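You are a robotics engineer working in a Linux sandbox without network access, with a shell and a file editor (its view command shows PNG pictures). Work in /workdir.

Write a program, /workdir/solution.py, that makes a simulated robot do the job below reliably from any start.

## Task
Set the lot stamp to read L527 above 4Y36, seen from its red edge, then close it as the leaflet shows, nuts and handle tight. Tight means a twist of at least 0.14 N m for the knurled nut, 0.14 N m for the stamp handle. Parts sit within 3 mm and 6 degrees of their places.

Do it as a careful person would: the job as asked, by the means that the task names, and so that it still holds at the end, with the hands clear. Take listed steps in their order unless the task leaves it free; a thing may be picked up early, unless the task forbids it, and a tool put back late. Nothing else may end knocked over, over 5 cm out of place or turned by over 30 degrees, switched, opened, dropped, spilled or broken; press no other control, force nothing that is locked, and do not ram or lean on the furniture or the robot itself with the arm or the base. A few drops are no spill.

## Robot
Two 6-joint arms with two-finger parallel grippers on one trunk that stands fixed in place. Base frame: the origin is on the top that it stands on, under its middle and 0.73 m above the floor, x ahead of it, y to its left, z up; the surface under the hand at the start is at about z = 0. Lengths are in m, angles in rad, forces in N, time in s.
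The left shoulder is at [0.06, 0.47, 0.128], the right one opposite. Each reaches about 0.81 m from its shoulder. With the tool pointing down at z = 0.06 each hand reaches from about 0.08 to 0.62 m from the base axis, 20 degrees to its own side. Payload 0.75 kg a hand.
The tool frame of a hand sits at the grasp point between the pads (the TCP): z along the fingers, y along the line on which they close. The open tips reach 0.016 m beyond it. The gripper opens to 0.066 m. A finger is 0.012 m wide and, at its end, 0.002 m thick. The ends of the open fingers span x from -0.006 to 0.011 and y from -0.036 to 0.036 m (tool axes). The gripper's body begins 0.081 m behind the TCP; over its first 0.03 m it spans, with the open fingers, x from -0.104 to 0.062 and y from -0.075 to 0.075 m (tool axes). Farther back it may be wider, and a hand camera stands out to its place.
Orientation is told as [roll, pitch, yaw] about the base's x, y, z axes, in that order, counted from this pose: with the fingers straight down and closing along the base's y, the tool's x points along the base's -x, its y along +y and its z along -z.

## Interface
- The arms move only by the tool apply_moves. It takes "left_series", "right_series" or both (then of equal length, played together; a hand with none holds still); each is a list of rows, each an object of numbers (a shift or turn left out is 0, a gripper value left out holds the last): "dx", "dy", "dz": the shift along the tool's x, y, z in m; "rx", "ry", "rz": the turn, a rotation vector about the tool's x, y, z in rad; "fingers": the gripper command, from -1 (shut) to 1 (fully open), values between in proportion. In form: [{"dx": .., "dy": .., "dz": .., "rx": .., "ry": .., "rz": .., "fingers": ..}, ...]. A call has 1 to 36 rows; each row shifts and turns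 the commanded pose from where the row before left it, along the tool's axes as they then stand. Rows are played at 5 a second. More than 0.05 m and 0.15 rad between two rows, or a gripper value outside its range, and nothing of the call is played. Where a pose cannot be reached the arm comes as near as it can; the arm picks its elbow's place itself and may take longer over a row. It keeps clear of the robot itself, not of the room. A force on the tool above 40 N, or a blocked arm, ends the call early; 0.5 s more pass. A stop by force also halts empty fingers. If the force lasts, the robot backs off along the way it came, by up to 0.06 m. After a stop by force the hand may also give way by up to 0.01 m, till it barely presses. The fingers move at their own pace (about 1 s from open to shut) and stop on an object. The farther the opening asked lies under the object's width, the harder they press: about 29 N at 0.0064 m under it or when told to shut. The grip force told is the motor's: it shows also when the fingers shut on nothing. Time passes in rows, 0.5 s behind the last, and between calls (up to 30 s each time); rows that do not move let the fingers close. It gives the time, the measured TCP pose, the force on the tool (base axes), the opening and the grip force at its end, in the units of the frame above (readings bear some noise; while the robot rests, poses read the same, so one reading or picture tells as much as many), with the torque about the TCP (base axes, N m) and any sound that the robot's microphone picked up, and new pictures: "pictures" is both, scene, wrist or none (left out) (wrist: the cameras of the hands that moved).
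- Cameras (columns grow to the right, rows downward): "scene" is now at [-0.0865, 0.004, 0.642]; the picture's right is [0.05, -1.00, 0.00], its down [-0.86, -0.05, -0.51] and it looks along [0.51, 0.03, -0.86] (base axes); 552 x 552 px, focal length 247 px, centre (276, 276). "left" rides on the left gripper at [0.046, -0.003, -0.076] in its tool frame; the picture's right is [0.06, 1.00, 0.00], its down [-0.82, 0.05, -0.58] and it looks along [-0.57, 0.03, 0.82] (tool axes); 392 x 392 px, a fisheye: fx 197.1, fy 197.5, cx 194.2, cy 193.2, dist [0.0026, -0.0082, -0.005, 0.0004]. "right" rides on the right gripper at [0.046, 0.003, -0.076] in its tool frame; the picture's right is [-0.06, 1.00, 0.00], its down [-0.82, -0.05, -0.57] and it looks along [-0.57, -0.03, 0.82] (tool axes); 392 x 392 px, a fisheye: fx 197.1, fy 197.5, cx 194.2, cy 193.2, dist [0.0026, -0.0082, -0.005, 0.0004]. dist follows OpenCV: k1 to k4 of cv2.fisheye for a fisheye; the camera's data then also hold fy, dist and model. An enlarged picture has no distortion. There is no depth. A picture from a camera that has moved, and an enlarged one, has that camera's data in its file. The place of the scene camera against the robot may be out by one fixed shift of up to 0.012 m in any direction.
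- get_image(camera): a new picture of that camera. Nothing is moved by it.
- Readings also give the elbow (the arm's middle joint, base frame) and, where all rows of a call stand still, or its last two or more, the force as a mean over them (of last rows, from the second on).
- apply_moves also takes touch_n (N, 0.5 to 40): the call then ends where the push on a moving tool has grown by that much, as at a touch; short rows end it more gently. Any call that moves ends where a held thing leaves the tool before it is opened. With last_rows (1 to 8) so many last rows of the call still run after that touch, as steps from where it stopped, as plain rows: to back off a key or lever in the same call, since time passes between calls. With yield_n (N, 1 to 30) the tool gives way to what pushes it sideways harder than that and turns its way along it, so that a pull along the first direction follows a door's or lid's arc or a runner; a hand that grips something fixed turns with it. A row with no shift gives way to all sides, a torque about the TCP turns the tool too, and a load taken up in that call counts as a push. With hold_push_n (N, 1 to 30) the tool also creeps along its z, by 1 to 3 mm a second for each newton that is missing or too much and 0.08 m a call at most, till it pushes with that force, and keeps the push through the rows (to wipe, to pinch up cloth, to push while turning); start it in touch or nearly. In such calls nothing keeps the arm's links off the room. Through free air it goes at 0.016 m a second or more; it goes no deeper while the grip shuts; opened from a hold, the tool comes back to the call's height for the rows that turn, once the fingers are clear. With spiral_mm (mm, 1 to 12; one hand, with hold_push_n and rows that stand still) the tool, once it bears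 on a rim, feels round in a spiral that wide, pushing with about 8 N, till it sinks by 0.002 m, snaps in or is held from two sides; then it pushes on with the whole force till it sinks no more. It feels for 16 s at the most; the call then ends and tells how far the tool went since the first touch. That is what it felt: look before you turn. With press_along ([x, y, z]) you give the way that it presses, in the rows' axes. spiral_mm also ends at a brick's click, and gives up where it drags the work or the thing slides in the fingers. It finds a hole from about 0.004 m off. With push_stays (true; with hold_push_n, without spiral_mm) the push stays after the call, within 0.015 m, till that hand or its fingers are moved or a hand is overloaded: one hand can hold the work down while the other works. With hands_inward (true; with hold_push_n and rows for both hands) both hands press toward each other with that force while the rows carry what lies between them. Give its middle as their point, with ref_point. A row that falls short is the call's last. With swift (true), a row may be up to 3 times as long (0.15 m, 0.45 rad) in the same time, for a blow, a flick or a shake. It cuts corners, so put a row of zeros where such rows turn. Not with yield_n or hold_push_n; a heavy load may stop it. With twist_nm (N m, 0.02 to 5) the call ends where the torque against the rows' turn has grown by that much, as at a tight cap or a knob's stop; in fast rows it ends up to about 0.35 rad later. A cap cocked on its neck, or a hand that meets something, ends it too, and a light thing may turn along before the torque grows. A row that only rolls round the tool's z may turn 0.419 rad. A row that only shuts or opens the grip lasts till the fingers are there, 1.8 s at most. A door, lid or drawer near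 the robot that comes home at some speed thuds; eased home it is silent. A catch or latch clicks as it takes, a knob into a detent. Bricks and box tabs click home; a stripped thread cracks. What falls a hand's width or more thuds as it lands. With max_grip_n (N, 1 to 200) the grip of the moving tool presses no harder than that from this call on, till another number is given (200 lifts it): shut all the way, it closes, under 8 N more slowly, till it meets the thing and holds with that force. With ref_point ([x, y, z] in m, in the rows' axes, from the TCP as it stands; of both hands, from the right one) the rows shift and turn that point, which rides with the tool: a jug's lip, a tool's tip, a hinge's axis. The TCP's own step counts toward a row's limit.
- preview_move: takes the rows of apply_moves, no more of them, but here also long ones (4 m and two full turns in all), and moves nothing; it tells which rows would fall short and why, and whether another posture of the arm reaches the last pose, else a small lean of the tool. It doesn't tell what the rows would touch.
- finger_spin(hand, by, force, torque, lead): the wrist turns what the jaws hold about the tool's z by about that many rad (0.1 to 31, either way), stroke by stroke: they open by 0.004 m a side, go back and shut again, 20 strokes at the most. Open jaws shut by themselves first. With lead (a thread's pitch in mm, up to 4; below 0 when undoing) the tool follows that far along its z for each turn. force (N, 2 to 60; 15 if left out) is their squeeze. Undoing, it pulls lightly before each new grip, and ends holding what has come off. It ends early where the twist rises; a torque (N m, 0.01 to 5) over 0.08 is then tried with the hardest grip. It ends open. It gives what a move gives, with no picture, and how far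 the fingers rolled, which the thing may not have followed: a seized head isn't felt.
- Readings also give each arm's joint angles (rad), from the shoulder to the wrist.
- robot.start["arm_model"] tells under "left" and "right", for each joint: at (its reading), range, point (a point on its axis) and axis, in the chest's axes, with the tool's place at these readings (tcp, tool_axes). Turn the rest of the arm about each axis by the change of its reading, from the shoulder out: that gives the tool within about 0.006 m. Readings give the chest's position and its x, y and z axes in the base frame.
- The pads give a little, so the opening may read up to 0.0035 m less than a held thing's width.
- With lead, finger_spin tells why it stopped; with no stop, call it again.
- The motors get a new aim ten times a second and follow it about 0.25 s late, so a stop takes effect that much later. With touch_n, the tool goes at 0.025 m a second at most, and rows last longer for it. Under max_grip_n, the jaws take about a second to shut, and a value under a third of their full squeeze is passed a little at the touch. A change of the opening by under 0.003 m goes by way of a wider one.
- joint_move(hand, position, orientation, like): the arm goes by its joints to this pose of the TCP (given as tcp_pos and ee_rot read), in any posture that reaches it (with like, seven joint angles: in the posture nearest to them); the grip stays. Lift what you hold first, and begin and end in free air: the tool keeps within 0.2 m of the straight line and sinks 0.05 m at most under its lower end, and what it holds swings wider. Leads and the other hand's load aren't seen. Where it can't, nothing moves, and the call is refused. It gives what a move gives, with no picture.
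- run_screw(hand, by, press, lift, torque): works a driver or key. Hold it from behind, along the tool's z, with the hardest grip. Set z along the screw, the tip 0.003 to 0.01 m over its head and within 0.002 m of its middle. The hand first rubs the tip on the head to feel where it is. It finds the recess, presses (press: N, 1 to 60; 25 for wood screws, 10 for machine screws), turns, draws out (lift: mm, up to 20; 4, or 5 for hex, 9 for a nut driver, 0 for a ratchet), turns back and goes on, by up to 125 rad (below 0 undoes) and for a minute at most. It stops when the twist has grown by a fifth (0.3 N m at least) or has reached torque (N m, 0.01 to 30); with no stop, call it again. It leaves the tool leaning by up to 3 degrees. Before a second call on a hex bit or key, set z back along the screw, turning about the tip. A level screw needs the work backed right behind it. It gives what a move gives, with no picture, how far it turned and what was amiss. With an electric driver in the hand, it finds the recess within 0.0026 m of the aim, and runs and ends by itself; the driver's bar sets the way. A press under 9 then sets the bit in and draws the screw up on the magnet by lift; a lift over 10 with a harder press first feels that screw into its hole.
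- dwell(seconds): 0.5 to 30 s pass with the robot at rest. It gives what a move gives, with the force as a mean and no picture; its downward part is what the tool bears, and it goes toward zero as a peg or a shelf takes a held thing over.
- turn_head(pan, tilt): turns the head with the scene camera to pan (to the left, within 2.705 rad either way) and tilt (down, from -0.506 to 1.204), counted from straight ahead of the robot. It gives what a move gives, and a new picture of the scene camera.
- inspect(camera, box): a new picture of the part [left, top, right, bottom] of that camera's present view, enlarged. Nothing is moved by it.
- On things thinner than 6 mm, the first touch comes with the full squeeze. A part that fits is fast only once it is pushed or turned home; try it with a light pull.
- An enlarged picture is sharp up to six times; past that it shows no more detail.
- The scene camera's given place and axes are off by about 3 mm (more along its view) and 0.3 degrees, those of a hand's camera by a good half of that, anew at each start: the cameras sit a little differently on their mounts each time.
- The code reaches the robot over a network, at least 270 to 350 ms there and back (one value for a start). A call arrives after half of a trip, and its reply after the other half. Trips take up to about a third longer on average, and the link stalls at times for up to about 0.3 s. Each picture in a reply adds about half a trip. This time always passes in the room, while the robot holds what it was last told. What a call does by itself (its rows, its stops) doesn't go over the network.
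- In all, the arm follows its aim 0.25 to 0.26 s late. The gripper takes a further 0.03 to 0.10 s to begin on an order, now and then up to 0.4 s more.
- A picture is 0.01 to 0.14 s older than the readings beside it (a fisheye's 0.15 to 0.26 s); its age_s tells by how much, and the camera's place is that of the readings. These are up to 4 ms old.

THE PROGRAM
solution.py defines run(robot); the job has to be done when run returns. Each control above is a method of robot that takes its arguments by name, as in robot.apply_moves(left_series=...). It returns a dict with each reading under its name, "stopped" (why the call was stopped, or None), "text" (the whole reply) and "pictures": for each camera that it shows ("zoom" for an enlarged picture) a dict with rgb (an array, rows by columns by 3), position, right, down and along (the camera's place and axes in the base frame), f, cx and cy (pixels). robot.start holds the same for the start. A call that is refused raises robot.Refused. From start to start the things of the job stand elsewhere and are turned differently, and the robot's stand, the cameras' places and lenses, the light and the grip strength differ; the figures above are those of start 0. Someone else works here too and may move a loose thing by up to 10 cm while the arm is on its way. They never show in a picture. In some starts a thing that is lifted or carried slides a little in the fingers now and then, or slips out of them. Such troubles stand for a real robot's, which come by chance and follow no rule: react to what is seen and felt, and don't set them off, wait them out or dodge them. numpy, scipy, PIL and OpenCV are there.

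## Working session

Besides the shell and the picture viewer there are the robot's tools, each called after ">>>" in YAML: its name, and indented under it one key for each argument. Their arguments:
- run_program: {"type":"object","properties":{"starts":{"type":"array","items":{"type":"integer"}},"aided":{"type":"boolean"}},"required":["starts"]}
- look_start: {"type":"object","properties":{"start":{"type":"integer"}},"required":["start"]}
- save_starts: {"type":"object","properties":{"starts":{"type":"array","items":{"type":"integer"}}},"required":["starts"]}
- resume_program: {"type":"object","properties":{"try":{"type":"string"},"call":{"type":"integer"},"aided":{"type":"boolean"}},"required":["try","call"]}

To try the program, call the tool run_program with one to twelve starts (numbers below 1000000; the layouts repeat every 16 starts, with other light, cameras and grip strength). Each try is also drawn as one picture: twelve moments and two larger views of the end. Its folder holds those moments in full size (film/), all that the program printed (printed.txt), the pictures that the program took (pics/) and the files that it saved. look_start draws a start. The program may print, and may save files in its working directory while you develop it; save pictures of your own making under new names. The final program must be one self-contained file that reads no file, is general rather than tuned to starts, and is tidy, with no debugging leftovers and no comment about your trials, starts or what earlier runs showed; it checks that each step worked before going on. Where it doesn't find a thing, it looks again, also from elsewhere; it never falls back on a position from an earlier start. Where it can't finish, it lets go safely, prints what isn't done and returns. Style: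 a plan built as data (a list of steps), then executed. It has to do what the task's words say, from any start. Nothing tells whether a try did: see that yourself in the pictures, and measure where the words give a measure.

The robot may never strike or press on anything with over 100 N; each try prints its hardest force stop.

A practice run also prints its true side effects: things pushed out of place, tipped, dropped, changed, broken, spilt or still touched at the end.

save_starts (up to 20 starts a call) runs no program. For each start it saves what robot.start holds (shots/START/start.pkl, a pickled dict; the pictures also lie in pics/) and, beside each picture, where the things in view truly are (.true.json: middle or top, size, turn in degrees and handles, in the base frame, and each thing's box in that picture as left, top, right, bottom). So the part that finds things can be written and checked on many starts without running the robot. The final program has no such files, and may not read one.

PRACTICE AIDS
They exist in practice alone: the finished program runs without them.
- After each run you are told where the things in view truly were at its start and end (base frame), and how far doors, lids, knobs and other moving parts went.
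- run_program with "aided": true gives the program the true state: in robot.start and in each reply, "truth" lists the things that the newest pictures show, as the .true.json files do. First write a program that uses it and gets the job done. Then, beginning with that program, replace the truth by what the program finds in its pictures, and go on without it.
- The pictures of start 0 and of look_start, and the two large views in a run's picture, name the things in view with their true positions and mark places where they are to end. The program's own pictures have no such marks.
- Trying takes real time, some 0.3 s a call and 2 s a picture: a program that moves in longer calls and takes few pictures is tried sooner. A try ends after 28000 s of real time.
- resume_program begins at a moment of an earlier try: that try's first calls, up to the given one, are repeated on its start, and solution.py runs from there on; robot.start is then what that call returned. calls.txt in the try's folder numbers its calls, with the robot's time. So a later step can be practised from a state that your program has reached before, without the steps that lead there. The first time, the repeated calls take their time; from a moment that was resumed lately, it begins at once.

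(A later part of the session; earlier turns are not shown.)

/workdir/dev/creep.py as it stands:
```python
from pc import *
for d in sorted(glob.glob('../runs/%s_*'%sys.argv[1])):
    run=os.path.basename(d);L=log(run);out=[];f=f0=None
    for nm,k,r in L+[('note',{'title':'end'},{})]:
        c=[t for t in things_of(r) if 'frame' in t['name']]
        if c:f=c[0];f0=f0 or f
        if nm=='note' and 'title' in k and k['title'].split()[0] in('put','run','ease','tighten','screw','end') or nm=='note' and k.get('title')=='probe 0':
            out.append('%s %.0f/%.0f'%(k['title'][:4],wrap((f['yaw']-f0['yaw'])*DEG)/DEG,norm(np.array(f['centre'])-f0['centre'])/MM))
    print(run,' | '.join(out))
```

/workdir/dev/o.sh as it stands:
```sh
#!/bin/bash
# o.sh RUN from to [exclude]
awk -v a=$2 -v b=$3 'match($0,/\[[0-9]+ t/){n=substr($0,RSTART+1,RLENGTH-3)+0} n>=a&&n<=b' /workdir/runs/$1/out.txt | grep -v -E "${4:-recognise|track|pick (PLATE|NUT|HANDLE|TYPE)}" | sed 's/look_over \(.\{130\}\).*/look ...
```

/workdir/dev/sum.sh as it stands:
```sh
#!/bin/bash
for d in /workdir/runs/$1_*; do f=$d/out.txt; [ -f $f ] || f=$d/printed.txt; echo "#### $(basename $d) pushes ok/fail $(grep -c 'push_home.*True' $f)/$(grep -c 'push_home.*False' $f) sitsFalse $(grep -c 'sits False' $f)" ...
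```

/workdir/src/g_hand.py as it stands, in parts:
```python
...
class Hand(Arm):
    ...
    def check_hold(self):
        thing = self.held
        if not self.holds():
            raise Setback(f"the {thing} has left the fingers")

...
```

>>> run_program:
  starts: [128,129,130,131,132,133,135,136,138,139,140,143]
  aided: true

```text
start 128: the program ran to its end; ended at 2700 s after 1324 calls; force stops 0; side effects: none; picture: runs/022_start128/film.png
truly, at the start (base frame, m): stamp frame middle [0.296, -0.077, 0.024], turned -46.0 degrees; two type middle [0.38, 0.283, 0.022], turned -36.0 degrees; three type middle [0.331, 0.077, 0.014], turned -153.0 degrees; four type middle [0.192, 0.238, 0.022], turned 20.0 degrees; five type middle [0.221, 0.457, 0.014], turned -58.0 degrees; six type middle [0.288, 0.16, 0.022], turned 75.0 degrees; seven type middle [0.284, 0.052, 0.014], turned -70.0 degrees; letter l type middle [0.46, 0.361, 0.022], turned -149.0 degrees; letter y type middle [0.463, 0.265, 0.022], turned -67.0 degrees; stamp back plate middle [0.369, -0.258, 0.024], turned -139.0 degrees; knurled nut middle [0.399, -0.474, 0.015], turned -42.0 degrees; knurled nut middle [0.412, -0.382, 0.015], turned 157.0 degrees; stamp handle middle [0.43, -0.056, 0.029], turned 72.0 degrees; nine type middle [0.333, 0.185, 0.022], turned -90.0 degrees; eight type middle [0.333, 0.245, 0.022], turned -90.0 degrees; lot stamp parts board middle [0.311, -0.353, 0.004], turned -91.0 degrees
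truly, at the end (base frame, m): stamp frame middle [0.296, -0.075, 0.024], turned -48.0 degrees; two type middle [0.322, -0.068, 0.015], turned -49.0 degrees; three type middle [0.289, -0.097, 0.015], turned -48.0 degrees; four type middle [0.258, -0.063, 0.015], turned -48.0 degrees; five type middle [0.306, -0.05, 0.015], turned -48.0 degrees; six type middle [0.304, -0.114, 0.015], turned -49.0 degrees; seven type middle [0.337, -0.085, 0.015], turned -48.0 degrees; letter y type middle [0.274, -0.079, 0.015], turned -49.0 degrees; stamp back plate middle [0.297, -0.074, 0.045], turned -48.0 degrees; knurled nut middle [0.339, -0.12, 0.041], turned -179.0 degrees; knurled nut middle [0.256, -0.028, 0.041], turned -174.0 degrees; stamp handle middle [0.297, -0.074, 0.078], turned 129.0 degrees; lot stamp parts board middle [0.311, -0.353, 0.004], turned -91.0 degrees; letter m type middle [0.248, 0.305, 0.022], turned -90.0 degrees; blue jersey middle [0.092, -0.84, 0.022], its own corners (two of the hem, then the upper outer ends) [[0.142, -0.817, 0.003], [0.088, -0.846, 0.002], [0.059, -0.778, 0.001], [0.135, -0.955, 0.002]], the middle of its top edge [0.046, -0.875, 0.002], 22% lying open; lot stamp parts board middle [0.333, 0.275, 0.007], turned -90.0 degrees

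start 129: the program ran to its end; ended at 1587 s after 697 calls; force stops 0; side effects: none; picture: runs/022_start129/film.png
truly, at the start (base frame, m): stamp frame middle [0.175, -0.047, 0.024], turned 52.0 degrees; two type middle [0.455, 0.051, 0.014], turned -44.0 degrees; three type middle [0.187, 0.293, 0.009], turned 165.0 degrees; four type middle [0.432, 0.368, 0.022], turned -9.0 degrees; five type middle [0.269, 0.399, 0.022], turned 156.0 degrees; six type middle [0.133, 0.196, 0.014], turned 14.0 degrees; seven type middle [0.52, 0.343, 0.022], turned -103.0 degrees; letter l type middle [0.286, 0.117, 0.014], turned 103.0 degrees; letter y type middle [0.206, 0.078, 0.014], turned 90.0 degrees; stamp back plate middle [0.218, -0.309, 0.023], turned -33.0 degrees; knurled nut middle [0.418, -0.33, 0.015], turned -75.0 degrees; knurled nut middle [0.476, -0.057, 0.007], turned -57.0 degrees; stamp handle middle [0.133, -0.182, 0.029], turned 89.0 degrees; nine type middle [0.383, 0.235, 0.022], turned -90.0 degrees; eight type middle [0.383, 0.295, 0.022], turned -90.0 degrees; lot stamp parts board middle [0.383, 0.325, 0.007], turned -90.0 degrees
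truly, at the end (base frame, m): stamp frame middle [0.175, -0.047, 0.024], turned 52.0 degrees; two type middle [0.498, 0.121, 0.014], turned -44.0 degrees; three type middle [0.279, 0.043, 0.014], turned 60.0 degrees; four type middle [0.432, 0.368, 0.022], turned -9.0 degrees; five type middle [0.081, -0.002, 0.014], turned 48.0 degrees; six type middle [0.133, 0.196, 0.014], turned 14.0 degrees; seven type middle [0.52, 0.343, 0.022], turned -103.0 degrees; letter l type middle [0.135, -0.06, 0.015], turned 52.0 degrees; letter y type middle [0.206, 0.078, 0.014], turned 90.0 degrees; stamp back plate middle [0.218, -0.309, 0.023], turned -33.0 degrees; knurled nut middle [0.418, -0.33, 0.015], turned -75.0 degrees; knurled nut middle [0.476, -0.057, 0.007], turned -57.0 degrees; stamp handle middle [0.133, -0.182, 0.029], turned 89.0 degrees; letter m type middle [0.298, 0.355, 0.022], turned -90.0 degrees; blue jersey middle [0.141, -0.79, 0.022], its own corners (two of the hem, then the upper outer ends) [[0.191, -0.767, 0.003], [0.137, -0.796, 0.002], [0.109, -0.728, 0.001], [0.185, -0.905, 0.002]], the middle of its top edge [0.096, -0.825, 0.002], 22% lying open; lot stamp parts board middle [0.383, 0.325, 0.007], turned -90.0 degrees

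start 130: the program ran to its end; ended at 2605 s after 1261 calls; force stops 0; side effects: none; picture: runs/022_start130/film.png
truly, at the start (base frame, m): stamp frame middle [0.369, -0.019, 0.024], turned -92.0 degrees; two type middle [0.365, 0.518, 0.014], turned 99.0 degrees; three type middle [0.178, 0.244, 0.014], turned 2.0 degrees; four type middle [0.449, 0.048, 0.014], turned -114.0 degrees; five type middle [0.569, 0.325, 0.014], turned 89.0 degrees; six type middle [0.197, 0.182, 0.014], turned -82.0 degrees; seven type middle [0.099, 0.299, 0.014], turned -49.0 degrees; letter l type middle [0.419, 0.099, 0.014], turned 19.0 degrees; letter y type middle [0.675, 0.315, 0.014], turned -151.0 degrees; stamp back plate middle [0.287, -0.266, 0.024], turned -79.0 degrees; knurled nut middle [0.248, -0.131, 0.007], turned 116.0 degrees; knurled nut middle [0.429, -0.25, 0.015], turned 69.0 degrees; stamp handle middle [0.266, -0.507, 0.029], turned -129.0 degrees; nine type middle [0.383, 0.235, 0.022], turned -90.0 degrees; eight type middle [0.383, 0.295, 0.022], turned -90.0 degrees; lot stamp parts board middle [0.383, -0.305, 0.004], turned -90.0 degrees
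truly, at the end (base frame, m): stamp frame middle [0.37, -0.019, 0.024], turned -93.0 degrees; two type middle [0.393, -0.031, 0.015], turned -93.0 degrees; three type middle [0.349, -0.029, 0.015], turned -93.0 degrees; four type middle [0.351, 0.016, 0.015], turned -93.0 degrees; six type middle [0.348, -0.052, 0.015], turned -93.0 degrees; seven type middle [0.392, -0.054, 0.015], turned -93.0 degrees; letter l type middle [0.395, 0.014, 0.015], turned -93.0 degrees; letter y type middle [0.35, -0.006, 0.015], turned -93.0 degrees; stamp back plate middle [0.372, -0.019, 0.045], turned 87.0 degrees; knurled nut middle [0.368, -0.081, 0.041], turned 102.0 degrees; knurled nut middle [0.374, 0.043, 0.041], turned -45.0 degrees; stamp handle middle [0.372, -0.019, 0.078], turned 154.0 degrees; blue jersey middle [0.142, -0.79, 0.022], its own corners (two of the hem, then the upper outer ends) [[0.192, -0.767, 0.003], [0.138, -0.796, 0.002], [0.109, -0.728, 0.001], [0.185, -0.905, 0.002]], the middle of its top edge [0.096, -0.825, 0.002], 22% lying open; letter m type middle [0.298, 0.355, 0.022], turned -90.0 degrees; lot stamp parts board middle [0.383, 0.325, 0.007], turned -90.0 degrees; eight type middle [0.383, 0.295, 0.022], turned -90.0 degrees

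start 131: the program ran to its end; ended at 3767 s after 1909 calls; force stops 0; side effects: none; picture: runs/022_start131/film.png
truly, at the start (base frame, m): stamp frame middle [0.427, 0.096, 0.024], turned -61.0 degrees; two type middle [0.327, 0.214, 0.014], turned 140.0 degrees; three type middle [0.497, 0.364, 0.022], turned 125.0 degrees; four type middle [0.346, 0.42, 0.022], turned -110.0 degrees; five type middle [0.313, 0.577, 0.014], turned -23.0 degrees; six type middle [0.275, 0.542, 0.011], turned -173.0 degrees; seven type middle [0.508, 0.552, 0.014], turned -157.0 degrees; letter l type middle [0.441, 0.376, 0.022], turned -87.0 degrees; letter y type middle [0.27, 0.064, 0.014], turned 170.0 degrees; stamp back plate middle [0.447, -0.208, 0.024], turned 84.0 degrees; knurled nut middle [0.223, 0.008, 0.007], turned 169.0 degrees; knurled nut middle [0.124, -0.257, 0.007], turned 47.0 degrees; stamp handle middle [0.468, -0.396, 0.029], turned 65.0 degrees; lot stamp parts board middle [0.347, -0.192, 0.004], turned -81.0 degrees; nine type middle [0.383, 0.285, 0.022], turned -90.0 degrees; lot stamp leaflet middle [0.633, 0.06, 0.133], turned -90.0 degrees
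truly, at the end (base frame, m): stamp frame middle [0.398, 0.083, 0.024], turned -96.0 degrees; two type middle [0.42, 0.068, 0.015], turned -96.0 degrees; three type middle [0.377, 0.073, 0.015], turned -96.0 degrees; four type middle [0.382, 0.119, 0.015], turned -96.0 degrees; five type middle [0.422, 0.092, 0.015], turned -96.0 degrees; six type middle [0.374, 0.05, 0.015], turned -96.0 degrees; letter l type middle [0.424, 0.114, 0.015], turned -96.0 degrees; letter y type middle [0.379, 0.096, 0.015], turned -96.0 degrees; stamp back plate middle [0.398, 0.082, 0.045], turned -96.0 degrees; knurled nut middle [0.406, 0.144, 0.041], turned -44.0 degrees; knurled nut middle [0.393, 0.021, 0.041], turned 138.0 degrees; stamp handle middle [0.398, 0.082, 0.078], turned 98.0 degrees; blue jersey middle [0.141, -0.74, 0.022], its own corners (two of the hem, then the upper outer ends) [[0.191, -0.717, 0.003], [0.137, -0.746, 0.002], [0.109, -0.678, 0.001], [0.185, -0.855, 0.002]], the middle of its top edge [0.096, -0.775, 0.002], 22% lying open; letter m type middle [0.298, 0.405, 0.022], turned -90.0 degrees; lot stamp parts board middle [0.383, 0.375, 0.007], turned -90.0 degrees; eight type middle [0.383, 0.345, 0.022], turned -90.0 degrees

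start 132: the program ran to its end; ended at 2399 s after 1241 calls; force stops 0; side effects: none; picture: runs/022_start132/film.png
truly, at the start (base frame, m): stamp frame middle [0.184, 0.011, 0.024], turned -29.0 degrees; two type middle [0.463, 0.14, 0.014], turned -59.0 degrees; three type middle [0.127, 0.247, 0.014], turned 114.0 degrees; four type middle [0.393, 0.458, 0.022], turned 29.0 degrees; five type middle [0.512, 0.38, 0.022], turned -151.0 degrees; six type middle [0.19, 0.204, 0.014], turned -73.0 degrees; seven type middle [0.41, 0.149, 0.014], turned 129.0 degrees; letter l type middle [0.33, 0.157, 0.014], turned 75.0 degrees; letter y type middle [0.437, 0.491, 0.014], turned 81.0 degrees; stamp back plate middle [0.244, -0.217, 0.024], turned 99.0 degrees; knurled nut middle [0.466, -0.287, 0.015], turned -110.0 degrees; knurled nut middle [0.411, 0.083, 0.007], turned -35.0 degrees; stamp handle middle [0.407, -0.446, 0.037], turned 12.0 degrees; nine type middle [0.383, 0.235, 0.022], turned -90.0 degrees; eight type middle [0.383, 0.295, 0.022], turned -90.0 degrees; lot stamp parts board middle [0.383, 0.325, 0.007], turned -90.0 degrees
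truly, at the end (base frame, m): stamp frame middle [0.185, 0.012, 0.024], turned -30.0 degrees; two type middle [0.207, 0.027, 0.015], turned -30.0 degrees; three type middle [0.185, -0.011, 0.015], turned -29.0 degrees; four type middle [0.145, 0.011, 0.015], turned -30.0 degrees; six type middle [0.205, -0.022, 0.015], turned -30.0 degrees; seven type middle [0.226, 0.016, 0.015], turned -30.0 degrees; letter l type middle [0.167, 0.05, 0.015], turned -30.0 degrees; letter y type middle [0.165, 0.0, 0.015], turned -30.0 degrees; stamp back plate middle [0.185, 0.015, 0.045], turned 150.0 degrees; knurled nut middle [0.24, -0.017, 0.041], turned 34.0 degrees; knurled nut middle [0.132, 0.044, 0.041], turned -77.0 degrees; stamp handle middle [0.185, 0.014, 0.078], turned 88.0 degrees; blue jersey middle [0.142, -0.79, 0.022], its own corners (two of the hem, then the upper outer ends) [[0.192, -0.767, 0.003], [0.138, -0.796, 0.002], [0.109, -0.728, 0.001], [0.185, -0.905, 0.002]], the middle of its top edge [0.096, -0.825, 0.002], 22% lying open; letter m type middle [0.298, 0.355, 0.022], turned -90.0 degrees; lot stamp parts board middle [0.37, -0.341, 0.004], turned -92.0 degrees; lot stamp parts board middle [0.383, 0.325, 0.007], turned -90.0 degrees

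start 133: the program ran to its end; ended at 2806 s after 1356 calls; force stops 0; side effects: none; picture: runs/022_start133/film.png
truly, at the start (base frame, m): stamp frame middle [0.159, -0.067, 0.024], turned -28.0 degrees; two type middle [0.382, 0.361, 0.022], turned -64.0 degrees; three type middle [0.411, 0.491, 0.014], turned 97.0 degrees; four type middle [0.359, 0.408, 0.022], turned 176.0 degrees; five type middle [0.107, 0.141, 0.014], turned 77.0 degrees; six type middle [0.307, 0.492, 0.014], turned -32.0 degrees; seven type middle [0.217, 0.254, 0.022], turned 15.0 degrees; letter l type middle [0.453, 0.441, 0.014], turned 42.0 degrees; letter y type middle [0.406, 0.076, 0.014], turned 141.0 degrees; stamp back plate middle [0.227, -0.272, 0.024], turned -94.0 degrees; knurled nut middle [0.397, -0.074, 0.007], turned -170.0 degrees; knurled nut middle [0.435, -0.031, 0.007], turned -115.0 degrees; stamp handle middle [0.383, -0.402, 0.037], turned 102.0 degrees; nine type middle [0.333, 0.185, 0.022], turned -90.0 degrees; eight type middle [0.333, 0.245, 0.022], turned -90.0 degrees; lot stamp parts board middle [0.333, 0.275, 0.007], turned -90.0 degrees
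truly, at the end (base frame, m): stamp frame middle [0.159, -0.068, 0.024], turned -28.0 degrees; two type middle [0.18, -0.052, 0.015], turned -28.0 degrees; three type middle [0.16, -0.091, 0.015], turned -28.0 degrees; four type middle [0.118, -0.07, 0.015], turned -28.0 degrees; five type middle [0.16, -0.041, 0.015], turned -28.0 degrees; six type middle [0.18, -0.102, 0.015], turned -28.0 degrees; seven type middle [0.201, -0.064, 0.015], turned -28.0 degrees; letter l type middle [0.14, -0.031, 0.015], turned -28.0 degrees; letter y type middle [0.14, -0.081, 0.015], turned -28.0 degrees; stamp back plate middle [0.16, -0.066, 0.045], turned -28.0 degrees; knurled nut middle [0.178, -0.016, 0.009], turned 134.0 degrees; knurled nut middle [0.105, -0.037, 0.042], turned 55.0 degrees; stamp handle middle [0.383, -0.402, 0.037], turned 102.0 degrees; lot stamp parts board middle [0.329, -0.38, 0.004], turned -88.0 degrees; letter m type middle [0.248, 0.305, 0.022], turned -90.0 degrees; blue jersey middle [0.092, -0.84, 0.022], its own corners (two of the hem, then the upper outer ends) [[0.142, -0.817, 0.003], [0.088, -0.846, 0.002], [0.059, -0.778, 0.001], [0.135, -0.955, 0.002]], the middle of its top edge [0.046, -0.875, 0.002], 22% lying open

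start 135: the program ran to its end; ended at 1932 s after 794 calls; force stops 0; side effects: none; picture: runs/022_start135/film.png
truly, at the start (base frame, m): stamp frame middle [0.196, -0.01, 0.024], turned -10.0 degrees; two type middle [0.54, 0.341, 0.014], turned -112.0 degrees; three type middle [0.303, 0.246, 0.022], turned 179.0 degrees; four type middle [0.452, 0.303, 0.022], turned 178.0 degrees; five type middle [0.083, 0.262, 0.014], turned -117.0 degrees; six type middle [0.239, 0.209, 0.014], turned 176.0 degrees; seven type middle [0.491, 0.305, 0.014], turned 122.0 degrees; letter l type middle [0.247, 0.53, 0.014], turned -28.0 degrees; letter y type middle [0.288, 0.589, 0.014], turned 87.0 degrees; stamp back plate middle [0.388, -0.093, 0.021], turned -179.0 degrees; knurled nut middle [0.39, 0.103, 0.007], turned -128.0 degrees; knurled nut middle [0.131, -0.185, 0.007], turned -178.0 degrees; stamp handle middle [0.351, -0.286, 0.037], turned -72.0 degrees; lot stamp parts board middle [0.333, -0.255, 0.004], turned -90.0 degrees; nine type middle [0.333, 0.285, 0.022], turned -90.0 degrees; lot stamp leaflet middle [0.583, 0.06, 0.133], turned -90.0 degrees
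truly, at the end (base frame, m): stamp frame middle [0.196, -0.01, 0.024], turned -10.0 degrees; two type middle [0.54, 0.341, 0.014], turned -112.0 degrees; three type middle [0.303, 0.246, 0.022], turned 179.0 degrees; four type middle [0.452, 0.303, 0.022], turned 178.0 degrees; five type middle [0.083, 0.262, 0.014], turned -117.0 degrees; six type middle [0.239, 0.209, 0.014], turned 176.0 degrees; seven type middle [0.491, 0.305, 0.014], turned 122.0 degrees; letter l type middle [0.226, -0.007, 0.022], turned -71.0 degrees; letter y type middle [0.288, 0.589, 0.014], turned 87.0 degrees; stamp back plate middle [0.388, -0.093, 0.021], turned -179.0 degrees; knurled nut middle [0.39, 0.103, 0.007], turned -128.0 degrees; knurled nut middle [0.131, -0.185, 0.007], turned -178.0 degrees; stamp handle middle [0.351, -0.286, 0.037], turned -72.0 degrees; letter m type middle [0.248, 0.405, 0.022], turned -90.0 degrees; blue jersey middle [0.092, -0.74, 0.022], its own corners (two of the hem, then the upper outer ends) [[0.142, -0.717, 0.003], [0.088, -0.746, 0.002], [0.059, -0.678, 0.001], [0.135, -0.855, 0.002]], the middle of its top edge [0.046, -0.775, 0.002], 22% lying open; lot stamp parts board middle [0.333, 0.375, 0.007], turned -90.0 degrees

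start 136: the program ran to its end; ended at 2154 s after 1086 calls; force stops 0; side effects: none; picture: runs/022_start136/film.png
truly, at the start (base frame, m): stamp frame middle [0.172, -0.028, 0.024], turned -63.0 degrees; two type middle [0.333, -0.022, 0.014], turned 99.0 degrees; three type middle [0.42, 0.333, 0.022], turned -5.0 degrees; four type middle [0.103, 0.265, 0.014], turned 112.0 degrees; five type middle [0.246, 0.533, 0.014], turned -47.0 degrees; six type middle [0.299, 0.153, 0.014], turned -106.0 degrees; seven type middle [0.331, 0.233, 0.022], turned -23.0 degrees; letter l type middle [0.398, 0.089, 0.014], turned -63.0 degrees; letter y type middle [0.224, 0.417, 0.022], turned 171.0 degrees; stamp back plate middle [0.438, -0.286, 0.023], turned -24.0 degrees; knurled nut middle [0.281, -0.316, 0.015], turned 177.0 degrees; knurled nut middle [0.354, -0.189, 0.015], turned -139.0 degrees; stamp handle middle [0.298, -0.432, 0.037], turned -8.0 degrees; nine type middle [0.283, 0.235, 0.022], turned -90.0 degrees; lot stamp leaflet middle [0.533, 0.01, 0.133], turned -90.0 degrees; lot stamp parts board middle [0.283, -0.305, 0.004], turned -90.0 degrees
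truly, at the end (base frame, m): stamp frame middle [0.172, -0.026, 0.024], turned -66.0 degrees; two type middle [0.198, -0.027, 0.015], turned -66.0 degrees; three type middle [0.158, -0.046, 0.015], turned -66.0 degrees; four type middle [0.139, -0.003, 0.015], turned -65.0 degrees; five type middle [0.188, -0.007, 0.015], turned -66.0 degrees; six type middle [0.167, -0.066, 0.015], turned -66.0 degrees; seven type middle [0.207, -0.048, 0.015], turned -66.0 degrees; letter l type middle [0.179, 0.015, 0.015], turned -66.0 degrees; letter y type middle [0.148, -0.024, 0.015], turned -66.0 degrees; stamp back plate middle [0.173, -0.025, 0.045], turned 114.0 degrees; knurled nut middle [0.198, -0.082, 0.041], turned -164.0 degrees; knurled nut middle [0.147, 0.031, 0.041], turned 178.0 degrees; stamp handle middle [0.173, -0.025, 0.078], turned 79.0 degrees; letter m type middle [0.198, 0.355, 0.022], turned -90.0 degrees; lot stamp parts board middle [0.283, 0.325, 0.007], turned -90.0 degrees; eight type middle [0.283, 0.295, 0.022], turned -90.0 degrees

start 138: the program ran to its end; ended at 2663 s after 1357 calls; force stops 0; side effects: none; picture: runs/022_start138/film.png
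truly, at the start (base frame, m): stamp frame middle [0.195, 0.037, 0.024], turned -27.0 degrees; two type middle [0.341, 0.136, 0.014], turned -155.0 degrees; three type middle [0.515, 0.352, 0.022], turned -111.0 degrees; four type middle [0.465, 0.117, 0.014], turned 125.0 degrees; five type middle [0.512, 0.198, 0.022], turned 100.0 degrees; six type middle [0.144, 0.273, 0.014], turned 73.0 degrees; seven type middle [0.319, 0.505, 0.009], turned 60.0 degrees; letter l type middle [0.207, 0.174, 0.014], turned -12.0 degrees; letter y type middle [0.34, -0.05, 0.014], turned 96.0 degrees; stamp back plate middle [0.395, -0.393, 0.024], turned -17.0 degrees; knurled nut middle [0.347, -0.197, 0.015], turned 177.0 degrees; knurled nut middle [0.438, 0.008, 0.007], turned 10.0 degrees; stamp handle middle [0.288, -0.129, 0.029], turned -177.0 degrees; nine type middle [0.383, 0.235, 0.022], turned -90.0 degrees; eight type middle [0.383, 0.295, 0.022], turned -90.0 degrees; lot stamp parts board middle [0.383, 0.325, 0.007], turned -90.0 degrees
truly, at the end (base frame, m): stamp frame middle [0.195, 0.039, 0.024], turned -30.0 degrees; two type middle [0.217, 0.053, 0.015], turned -30.0 degrees; three type middle [0.195, 0.015, 0.015], turned -30.0 degrees; four type middle [0.155, 0.038, 0.015], turned -30.0 degrees; five type middle [0.197, 0.065, 0.015], turned -30.0 degrees; six type middle [0.215, 0.004, 0.015], turned -30.0 degrees; seven type middle [0.237, 0.042, 0.015], turned -31.0 degrees; letter l type middle [0.178, 0.076, 0.015], turned -30.0 degrees; letter y type middle [0.176, 0.027, 0.015], turned -30.0 degrees; stamp back plate middle [0.195, 0.04, 0.045], turned -30.0 degrees; knurled nut middle [0.143, 0.072, 0.041], turned -176.0 degrees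; knurled nut middle [0.25, 0.009, 0.041], turned 92.0 degrees; stamp handle middle [0.195, 0.04, 0.078], turned -162.0 degrees; letter m type middle [0.298, 0.355, 0.022], turned -90.0 degrees; blue jersey middle [0.141, -0.79, 0.022], its own corners (two of the hem, then the upper outer ends) [[0.191, -0.767, 0.003], [0.137, -0.796, 0.002], [0.109, -0.728, 0.001], [0.185, -0.905, 0.002]], the middle of its top edge [0.096, -0.825, 0.002], 22% lying open; lot stamp parts board middle [0.36, -0.321, 0.004], turned -91.0 degrees

start 139: the program ran to its end; ended at 2533 s after 1308 calls; force stops 0; side effects: none; picture: runs/022_start139/film.png
truly, at the start (base frame, m): stamp frame middle [0.187, 0.147, 0.024], turned 161.0 degrees; two type middle [0.309, 0.595, 0.014], turned -156.0 degrees; three type middle [0.347, 0.548, 0.009], turned -86.0 degrees; four type middle [0.204, 0.285, 0.014], turned -4.0 degrees; five type middle [0.509, 0.195, 0.014], turned 175.0 degrees; six type middle [0.502, 0.491, 0.022], turned -118.0 degrees; seven type middle [0.428, 0.32, 0.022], turned 90.0 degrees; letter l type middle [0.193, 0.441, 0.014], turned -90.0 degrees; letter y type middle [0.429, 0.205, 0.011], turned -39.0 degrees; stamp back plate middle [0.408, 0.051, 0.016], turned 129.0 degrees; knurled nut middle [0.243, -0.246, 0.015], turned 5.0 degrees; knurled nut middle [0.424, -0.096, 0.007], turned -168.0 degrees; stamp handle middle [0.484, -0.213, 0.037], turned -168.0 degrees; lot stamp leaflet middle [0.633, 0.06, 0.133], turned -90.0 degrees; lot stamp parts board middle [0.371, -0.276, 0.004], turned -92.0 degrees; nine type middle [0.383, 0.285, 0.022], turned -90.0 degrees
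truly, at the end (base frame, m): stamp frame middle [0.189, 0.146, 0.024], turned 160.0 degrees; two type middle [0.17, 0.127, 0.015], turned 160.0 degrees; three type middle [0.185, 0.168, 0.015], turned 160.0 degrees; four type middle [0.229, 0.153, 0.015], turned 160.0 degrees; five type middle [0.192, 0.119, 0.015], turned 160.0 degrees; seven type middle [0.149, 0.135, 0.015], turned 160.0 degrees; letter l type middle [0.214, 0.111, 0.015], turned 160.0 degrees; letter y type middle [0.207, 0.16, 0.015], turned 160.0 degrees; stamp back plate middle [0.189, 0.144, 0.045], turned -20.0 degrees; knurled nut middle [0.13, 0.165, 0.041], turned 102.0 degrees; knurled nut middle [0.247, 0.123, 0.041], turned 106.0 degrees; stamp handle middle [0.189, 0.144, 0.078], turned 152.0 degrees; letter m type middle [0.298, 0.405, 0.022], turned -90.0 degrees; blue jersey middle [0.141, -0.74, 0.022], its own corners (two of the hem, then the upper outer ends) [[0.191, -0.717, 0.003], [0.137, -0.746, 0.002], [0.109, -0.678, 0.001], [0.185, -0.855, 0.002]], the middle of its top edge [0.096, -0.775, 0.002], 22% lying open; lot stamp parts board middle [0.383, 0.375, 0.007], turned -90.0 degrees; eight type middle [0.383, 0.345, 0.022], turned -90.0 degrees

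start 140: the program ran to its end; ended at 2401 s after 1178 calls; force stops 0; side effects: none; picture: runs/022_start140/film.png
truly, at the start (base frame, m): stamp frame middle [0.231, 0.021, 0.024], turned -154.0 degrees; two type middle [0.371, 0.264, 0.022], turned -35.0 degrees; three type middle [0.333, 0.124, 0.014], turned -10.0 degrees; four type middle [0.426, -0.02, 0.014], turned 85.0 degrees; five type middle [0.143, 0.166, 0.014], turned 40.0 degrees; six type middle [0.569, 0.303, 0.014], turned -137.0 degrees; seven type middle [0.366, 0.346, 0.022], turned 44.0 degrees; letter l type middle [0.405, 0.054, 0.014], turned -84.0 degrees; letter y type middle [0.457, 0.319, 0.022], turned 149.0 degrees; stamp back plate middle [0.259, -0.208, 0.022], turned -98.0 degrees; knurled nut middle [0.181, -0.326, 0.015], turned 97.0 degrees; knurled nut middle [0.523, -0.324, 0.007], turned 149.0 degrees; stamp handle middle [0.404, -0.309, 0.037], turned 108.0 degrees; nine type middle [0.324, 0.229, 0.022], turned -92.0 degrees; eight type middle [0.326, 0.289, 0.022], turned -92.0 degrees; lot stamp parts board middle [0.327, 0.319, 0.007], turned -92.0 degrees
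truly, at the end (base frame, m): stamp frame middle [0.232, 0.02, 0.024], turned -157.0 degrees; two type middle [0.231, -0.006, 0.015], turned -157.0 degrees; three type middle [0.214, 0.034, 0.015], turned -157.0 degrees; five type middle [0.252, 0.003, 0.015], turned -157.0 degrees; six type middle [0.193, 0.025, 0.015], turned -157.0 degrees; seven type middle [0.21, -0.015, 0.015], turned -156.0 degrees; letter l type middle [0.273, 0.012, 0.015], turned -157.0 degrees; stamp back plate middle [0.233, 0.019, 0.045], turned 24.0 degrees; knurled nut middle [0.29, 0.043, 0.041], turned -169.0 degrees; knurled nut middle [0.176, -0.006, 0.041], turned -98.0 degrees; stamp handle middle [0.233, 0.019, 0.078], turned 127.0 degrees; letter m type middle [0.244, 0.352, 0.022], turned -92.0 degrees; lot stamp parts board middle [0.322, -0.374, 0.004], turned -95.0 degrees; lot stamp parts board middle [0.327, 0.319, 0.007], turned -92.0 degrees; blue jersey middle [0.091, -0.84, 0.022], its own corners (two of the hem, then the upper outer ends) [[0.141, -0.817, 0.003], [0.087, -0.846, 0.002], [0.059, -0.778, 0.001], [0.135, -0.955, 0.002]], the middle of its top edge [0.046, -0.875, 0.002], 22% lying open; eight type middle [0.326, 0.289, 0.022], turned -92.0 degrees

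start 143: the program ran to its end; ended at 3113 s after 1590 calls; force stops 0; side effects: none; picture: runs/022_start143/film.png
truly, at the start (base frame, m): stamp frame middle [0.168, -0.112, 0.024], turned -173.0 degrees; two type middle [0.029, 0.201, 0.014], turned 101.0 degrees; three type middle [0.067, 0.13, 0.014], turned 81.0 degrees; four type middle [0.402, -0.063, 0.014], turned -100.0 degrees; five type middle [0.34, -0.058, 0.014], turned -36.0 degrees; six type middle [0.28, 0.073, 0.014], turned 54.0 degrees; seven type middle [0.231, 0.175, 0.022], turned 149.0 degrees; letter l type middle [0.423, 0.266, 0.022], turned -116.0 degrees; letter y type middle [0.223, 0.111, 0.014], turned -11.0 degrees; stamp back plate middle [0.201, -0.473, 0.024], turned 84.0 degrees; knurled nut middle [0.365, 0.071, 0.007], turned 97.0 degrees; knurled nut middle [0.321, -0.007, 0.007], turned 110.0 degrees; stamp handle middle [0.189, -0.261, 0.037], turned -133.0 degrees; lot stamp parts board middle [0.271, -0.388, 0.004], turned -93.0 degrees; lot stamp parts board middle [0.283, 0.275, 0.007], turned -90.0 degrees; eight type middle [0.283, 0.245, 0.022], turned -90.0 degrees
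truly, at the end (base frame, m): stamp frame middle [0.168, -0.112, 0.024], turned -175.0 degrees; two type middle [0.158, -0.136, 0.015], turned -175.0 degrees; four type middle [0.2, -0.089, 0.015], turned -175.0 degrees; five type middle [0.181, -0.134, 0.015], turned -175.0 degrees; six type middle [0.131, -0.094, 0.015], turned -175.0 degrees; seven type middle [0.135, -0.138, 0.015], turned -175.0 degrees; letter l type middle [0.204, -0.133, 0.015], turned -176.0 degrees; letter y type middle [0.178, -0.091, 0.015], turned -175.0 degrees; stamp back plate middle [0.168, -0.113, 0.045], turned -175.0 degrees; knurled nut middle [0.106, -0.119, 0.041], turned -72.0 degrees; knurled nut middle [0.229, -0.108, 0.041], turned 50.0 degrees; stamp handle middle [0.191, -0.18, 0.021], turned 164.0 degrees; lot stamp parts board middle [0.271, -0.388, 0.004], turned -93.0 degrees; letter m type middle [0.198, 0.305, 0.022], turned -90.0 degrees; carton of grey buttons middle [0.597, -0.585, 0.495], turned -92.0 degrees; carton of brown buttons middle [0.597, -0.494, 0.495], turned -87.0 degrees
```

```bash
cd /workdir/dev; ./sum.sh 022 | sed 's/Could not //; s/ *\[[0-9]* t[0-9]*\]//; s/has left the fingers/left/' | awk '/^####/{printf "\n%s: ",$0;next}{printf "%s; ",$0}' | cut -c1-1100
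```

```text
#### 022_start128 pushes ok/fail 12/0 sitsFalse 4: 187 DROP type 2; 187 set the 2: the type 2 left.; 490 DROP type 6; 490 set the 6: the type 6 left.; 583 DROP back plate; 583 put on the back plate: the back plate left.; 657 DROP nut; 657 run the first nut nearly down: the nut left.; 1177 DROP handle; 1177 screw the handle tight: the handle left.; 1318 The stamp is set and closed.; 
#### 022_start129 pushes ok/fail 1/0 sitsFalse 0: 135 DROP type 5; 135 set the 5: the type 5 left.; 178 DROP type; 178 set the 5: the type left.; 276 set the 5: no hand can take the type.; 349 set the 5: no hand can take the type.; 422 set the 5: no hand can take the type.; 517 set the 5: the type 5 is not to be seen.; 592 set the 5: no hand can take the type.; 689 set the 5: the type 5 is not to be seen.; 689 Not done: set the 5; set the 2; set the 7; set the 4; set the Y; set the 3; set the 6; proofread the types; put on the back plate; run t; 
#### 022_start130 pushes ok/fail 12/0 sitsFalse 0: 224 DROP type 7; 224 set the 7: the type 7 left.; 269 DROP type 7; 269 set the 7: the type 7 left.; 571 DROP back plate; 571 put on the back plate: the back plate left.; 645 DROP nut; 645 run the first nut nearly down: the nut left.; 1111 screw the handle tight: the handle is not where it was.; 1255 The stamp is set and closed.; 
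#### 022_start131 pushes ok/fail 12/0 sitsFalse 0: 259 DROP type Y; 259 set the Y: the type Y left.; 399 DROP type; 399 set the 6: the type left.; 552 DROP back plate; 552 put on the back plate: the back plate left.; 766 DROP nut; 766 run the second nut down: the nut left.; 1259 tighten the second nut: the nut is not where it was.; 1377 tighten the second nut: the left arm stopped in row 9 (left hand): the held thing left the tool; 1407 tighten the second nut: the back plate is not where it was.; 1433 tighten the second nut: the back plate is not where it was.; 1479 tighten the second nut: the left arm stopped in row 5 (left hand): the held thing left the tool; 1760 DROP handle; 1760 screw the handle tight: the handle left.; 1904 The stamp is set and closed.; 
#### 022_start132 pushes ok/fail 12/0 sitsFalse 2: 198 DROP type 7; 198 set the 7: the type 7 left.; 359 DROP type 3; 359 set the 3: the type 3 left.; 682 DROP nut; 682 run the second nut down: the nut left.; 1094 DROP handle; 1095 screw the handle tight: the handle left.; 1235 The stamp is set and closed.; 
#### 022_start133 pushes ok/fail 10/0 sitsFalse 0: 123 DROP type 5; 123 set the 5: the type 5 left.; 204 set the 5: no hand can take the type.; 289 set the 5: no hand can take the type.; 342 DROP type; 342 set the 5: the type left.; 709 DROP back plate; 709 put on the back plate: the back plate left.; 792 DROP nut; 792 run the first nut nearly down: the nut left.; 1096 run the second nut down: the nut is not where it was.; 1129 run the second nut down: no hand can take the nut.; 1169 run the second nut down: the nut is not where it was.; 1204 run the second nut down: no hand can take the nut.; 1239 run the second nut down: no hand can take the nut.; 1272 run the second nut down: no hand can take the nut.; 1309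 run the second nut down: no hand can take the nut.; 1350 run the second nut down: the nut is not where it was.; 1350 Not done: run the second nut down; ease the second nut and tighten the first; tighten the second nut; tighten the first nut once more; ; 
#### 022_start135 pushes ok/fail 0/0 sitsFalse 11: 94 DROP type L; 94 set the L: the type L left.; 169 set the L: no hand can take the type.; 272 set the L: no hand can take the type.; 385 set the L: the type is not where it was.; 497 set the L: the type is not where it was.; 576 set the L: no hand can take the type.; 670 set the L: no hand can take the type.; 786 set the L: the type L is not to be seen.; 786 Not done: set the L; set the 5; set the 2; set the 7; set the 4; set the Y; set the 3; set the 6; proofread the types; put on the back p; 
#### 022_start136 pushes ok/fail 12/0 sitsFalse 0: 202 DROP type 7; 202 set the 7: the type 7 left.; 437 DROP back plate; 437 put on the back plate: the back plate left.; 947 DROP handle; 948 screw the handle tight: the handle left.; 1080 The stamp is set and closed.; 
#### 022_start138 pushes ok/fail 12/0 sitsFalse 0: 270 DROP type 4; 270 set the 4: the type 4 left.; 499 DROP back plate; 499 put on the back plate: the back plate left.; 595 DROP nut; 595 run the first nut nearly down: the nut left.; 636 run the first nut nearly down: the left arm stopped in row 9 (left hand): the held thing left the tool; 680 run the first nut nearly down: the right arm stopped in row 18 (right hand): the held thing left the tool; 1349 The stamp is set and closed.; 
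#### 022_start139 pushes ok/fail 12/0 sitsFalse 2: 95 DROP type L; 95 set the L: the type L left.; 135 DROP type L; 135 set the L: the type L left.; 544 DROP back plate; 544 put on the back plate: the back plate left.; 775 DROP nut; 775 run the second nut down: the nut left.; 1161 DROP handle; 1161 screw the handle tight: the handle left.; 1303 The stamp is set and closed.; 
#### 022_start140 pushes ok/fail 12/0 sitsFalse 0: 249 DROP type 4; 249 set the 4: the type 4 left.; 289 DROP type; 289 set the 4: the type left.; 469 DROP back plate; 469 put on the back plate: the back plate left.; 555 DROP nut; 555 run the first nut nearly down: the nut left.; 1027 DROP handle; 1028 screw the handle tight: the handle left.; 1173 The stamp is set and closed.; 
#### 022_start143 pushes ok/fail 11/0 sitsFalse 2: 110 DROP type L; 110 set the L: the type L left.; 350 DROP type 4; 350 set the 4: the type 4 left.; 625 DROP back plate; 625 put on the back plate: the back plate left.; 711 DROP nut; 711 run the first nut nearly down: the nut left.; 1271 DROP handle; 1271 screw the handle tight: the handle left.; 1316 screw the handle tight: the handle is not to be seen.; 1362 screw the handle tight: the handle is not to be seen.; 1406 screw the handle tight: the handle is not to be seen.; 1450 screw the handle tight: the handle is not to be seen.; 1492 screw the handle tight: the handle is not to be seen.; 1538 screw the handle tight: the handle is not to be seen.; 1582 screw the handle tight: the handle is not to be seen.; 1582 Not done: screw the handle tight; 
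```

```bash
cd /workdir/dev; python3 creep.py 022; ./o.sh 022_start131 1020 1265 "recognise|pick|take" | cut -c1-150 | head -60
```

```text
022_start128 put  0/0 | run  0/0 | run  -1/2 | ease -1/1 | tigh -1/2 | tigh -2/1 | scre -2/1 | end -2/2
022_start129 end 0/0
022_start130 put  0/0 | run  0/0 | run  -1/1 | ease -1/2 | tigh -1/2 | tigh -1/2 | scre -1/3 | end -1/1
022_start131 put  0/0 | run  0/0 | run  0/1 | ease -3/3 | tigh -2/4 | tigh -33/33 | scre -35/32 | end -35/32
022_start132 put  0/0 | run  0/0 | run  0/0 | ease 1/2 | tigh 1/2 | tigh 0/1 | scre -1/1 | end -1/1
022_start133 put  0/1 | run  0/1 | run  0/1 | end 0/1
022_start135 end 0/0
022_start136 put  0/0 | run  0/0 | run  -1/1 | ease -1/1 | tigh -1/2 | tigh -2/2 | scre -2/2 | end -3/2
022_start138 put  0/0 | run  0/0 | run  -1/2 | ease -2/0 | tigh -3/1 | tigh -3/1 | scre -4/1 | end -3/2
022_start139 put  0/0 | run  0/0 | run  0/1 | ease 0/1 | tigh 0/1 | tigh -1/1 | scre -1/2 | end -1/2
022_start140 put  0/0 | run  0/0 | run  -1/2 | ease -2/1 | tigh -2/1 | tigh -2/1 | scre -3/1 | end -3/1
022_start143 put  0/0 | run  0/0 | run  -1/1 | ease -1/1 | tigh -2/1 | tigh -2/0 | scre -2/0 | end -2/0
[1042] wind False roll 2.55 left -0.61 z 34.2 o20.1 F[-3.   3.9  7.8] M0.18  [402. 149.  41.] y21 t0 M 6 5 2 -1 -1 -1 -1 4 4 9 5 2 6 14 13 18 17 15 17
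[1048] track NUT m0.67 n82 [0.44 -0.36 -0.14 | -0.02 -0.01 -0.16]
[1062] wind False roll -1.53 left -0.78 z 33.9 o19.8 F[-6.   9.3  1.4] M-0.03  [402. 149.  41.] y16 t0 M -6 2 33 25 28 33 28 24 20 11 11 -3
[1067] track NUT m0.70 n83 [-0.48 -0.03 0.09 | -0.03 -0.03 -0.28]
[1078] wind False roll -1.34 left -0.98 z 33.8 o19.5 F[-3.1  6.9  3.1] M0.05  [402. 148.  41.] y10 t0 M -3 2 32 16 12 13 7 5 5
[1083] track NUT m0.66 n86 [0.20 0.11 0.04 | -0.03 -0.01 -0.21]
[1100] wind False roll -1.43 left -1.17 z 33.6 o20.8 F[-7.2 10.5  3.3] M0.18  [401. 148.  41.] y-11 t0 M 3 2 7 12 25 28 31 27 27 23 28 23 18
[1105] track NUT m0.66 n85 [0.03 -0.10 0.49 | -0.03 -0.02 -0.25]
[1117] wind False roll -1.48 left -1.35 z 34.0 o20.8 F[0.8 1.7 9.2] M0.22  [401. 148.  41.] y-12 t0 M 22 23 14 12 7 7 8 28 26 30 22
[1122] track NUT m0.68 n86 [-0.26 -0.16 0.36 | -0.03 -0.03 -0.33]
[1133] wind True roll -1.61 left -1.44 z 34.2 o19.8 F[-9.6 10.9  5.7] M0.27  [400. 148.  41.] y-11 t0 M 11 23 24 12 17 10 -4 29 30 27
== [1136] tighten the second nut cpu 177
[1139] examine_stamp PLATE m0.70 n211 [-0.48 -1.01 0.61 | -0.07 -0.05 0.60]
[1140] track NUT m0.73 n85 [0.29 0.66 -0.33 | -0.01 -0.01 -0.02]
[1142] track NUT m0.73 n85 [-0.25 -0.30 -0.11 | -0.03 -0.02 -0.00]
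[1159] wind False roll -0.66 left -0.26 z 34.2 o19.8 F[-7.7  7.4 -7.8] M0.14  [455.  37.  43.] y-117 t1 M 1 10 10 12 16 10 15 14 11 16 13 11 16 14
[1164] track NUT m0.68 n82 [-0.62 -0.50 -0.08 | -0.01 -0.02 0.02]
[1185] wind False roll -0.67 left -0.57 z 33.8 o20.5 F[ 5.1 -9.1 11.8] M0.36  [450.  35.  41.] y-153 t0 M -2 4 15 14 16 19 25 19 16 10 -2 7 19 24 26 2
[1190] track NUT m0.71 n76 [-5.50 -1.61 0.19 | -0.01 -0.02 0.02]
[1200] wind False roll -2.11 left -0.65 z 33.9 o20.8 F[-11.6  10.3  -0.7] M0.15  [450.  35.  41.] y-155 t0 M 2 28 26 26 12 15
[1205] track NUT m0.72 n87 [0.04 0.20 0.31 | -0.01 -0.01 0.00]
[1226] wind False roll -0.68 left -0.95 z 33.9 o19.8 F[-8.7  7.8  4.3] M0.33  [448.  34.  41.] y-162 t0 M 4 24 22 23 16 11 2 6 27 28 26 26 26 24 13 12
[1231] track NUT m0.71 n82 [-2.08 -1.25 0.25 | -0.02 -0.02 0.02]
[1254] wind False roll -0.66 left -1.26 z 33.9 o20.5 F[ 12.3 -16.1   0.1] M0.17  [442.  32.  41.] y167 t0 M -2 -4 27 26 17 16 15 10 4 -3 14 20 15 28 2
[1259] track NUT m0.17 n77 [-3.30 -5.89 -2.14 | -0.00 0.01 -0.04]
Could not tighten the second nut: the nut is not where it was.
```

```bash
cd /workdir/dev; python3 pc.py 022_start131 1143 1190 nut | cut -c1-112 | sed 's/pad //' | awk 'NR%2==1 || NR>38'
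```

```text
1143 2 [457.5  37.3  43.8] roll -2.60 o36.0 M0.03 [ 14. -15.   0.] [456.  37.  42.] y-30 t0 
1145 2 [458.4  36.6  41.2] roll -2.60 o20.8 M0.00 [-10.  12.  -0.] [456.  37.  41.] y-30 t0 
1147 5 [458.3  37.1  41.5] roll -2.26 o19.5 M0.10 [ 4. -2.  8.] [456.  37.  42.] y-30 t0 
1149 5 [457.8  36.3  41.4] roll -1.95 o19.8 M0.12 [-12.  13.   0.] [456.  37.  41.] y-44 t0 
1151 4 [457.9  36.3  41.1] roll -1.69 o19.8 M0.10 [-12.  13.  -0.] [456.  37.  41.] y-59 t0 
1153 5 [458.   36.3  41.3] roll -1.41 o19.8 M0.14 [-10.  10.  -0.] [456.  37.  41.] y-76 t0 
1155 5 [457.6  36.5  41.1] roll -1.13 o19.8 M0.16 [-11.  10.   1.] [456.  37.  41.] y-92 t0 
1157 5 [457.3  36.4  41. ] roll -0.88 o19.8 M0.11 [-0.  0.  7.] [455.  37.  41.] y-106 t0 
1159 4 [457.7  36.8  42.9] roll -0.66 o19.8 M0.14 [-8.  7. -8.] [455.  37.  43.] y-117 t1 
1161 2 [458.1  35.8  49. ] roll -0.67 o35.6 M-0.01 [-7.  7.  0.] [455.  37.  41.] y-118 t0 
1163 17 [456.8  36.2  42.9] roll -2.60 o35.6 M0.02 [ 14. -15.   0.] [455.  37.  41.] y-118 t0 
1166 2 [457.2  36.   44.1] roll -2.60 o35.6 M-0.02 [ 14. -15.  -0.] [455.  37.  41.] y-118 t0 
1168 2 [457.4  35.4  41.9] roll -2.60 o20.8 M-0.03 [-11.  14.  -0.] [455.  37.  41.] y-118 t0 
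1170 5 [457.1  34.5  41.1] roll -2.30 o19.5 M0.04 [-12.  13.   0.] [455.  37.  41.] y-118 t0 
1172 5 [456.4  34.9  41.2] roll -2.02 o19.5 M0.14 [-13.  13.   1.] [455.  37.  41.] y-132 t0 
1174 4 [457.1  35.8  41.1] roll -1.79 o20.1 M0.19 [-12.  13.   0.] [455.  37.  41.] y-140 t0 
1176 4 [456.7  36.1  41.1] roll -1.64 o20.8 M0.19 [-4.  5. -9.] [454.  36.  41.] y-142 t0 
1178 4 [457.5  36.8  41.1] roll -1.43 o20.8 M0.10 [-8. 10.  5.] [454.  36.  41.] y-142 t0 
1180 5 [459.5  36.3  41. ] roll -1.10 o19.5 M0.07 [-9. 10.  2.] [454.  36.  41.] y-142 t0 
1182 4 [459.1  35.7  40.9] roll -0.84 o20.1 M0.24 [ 7. -5. 11.] [453.  36.  41.] y-149 t0 
1183 4 [456.5  35.3  43.4] roll -0.77 o20.1 M0.26 [-2.  1. -6.] [451.  36.  43.] y-150 t1 
1184 4 [456.4  34.3  40.9] roll -0.72 o20.5 M0.24 [-6.  4.  5.] [450.  35.  41.] y-151 t0 
1185 4 [456.6  34.2  40.8] roll -0.67 o20.5 M0.36 [ 5. -9. 12.] [450.  35.  41.] y-153 t0 
1186 2 [456.5  34.6  42.2] roll -0.67 o20.5 M0.02 [-10.  10.  -8.] [450.  35.  42.] y-153 t1 
1187 2 [456.   34.5  40.8] roll -0.67 o36.3 M0.05 [ 7. -8.  4.] [450.  35.  41.] y-153 t0 
1188 0 [456.7  33.8  44.1] roll -0.67 o36.3 M-0.02 [-5.  6. -2.] [449.  35.  41.] y-153 t0 
1189 17 [457.6  36.6  42.1] roll -2.59 o36.3 M-0.05 [ 14. -16.  -0.] [449.  35.  41.] y-153 t0 
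```

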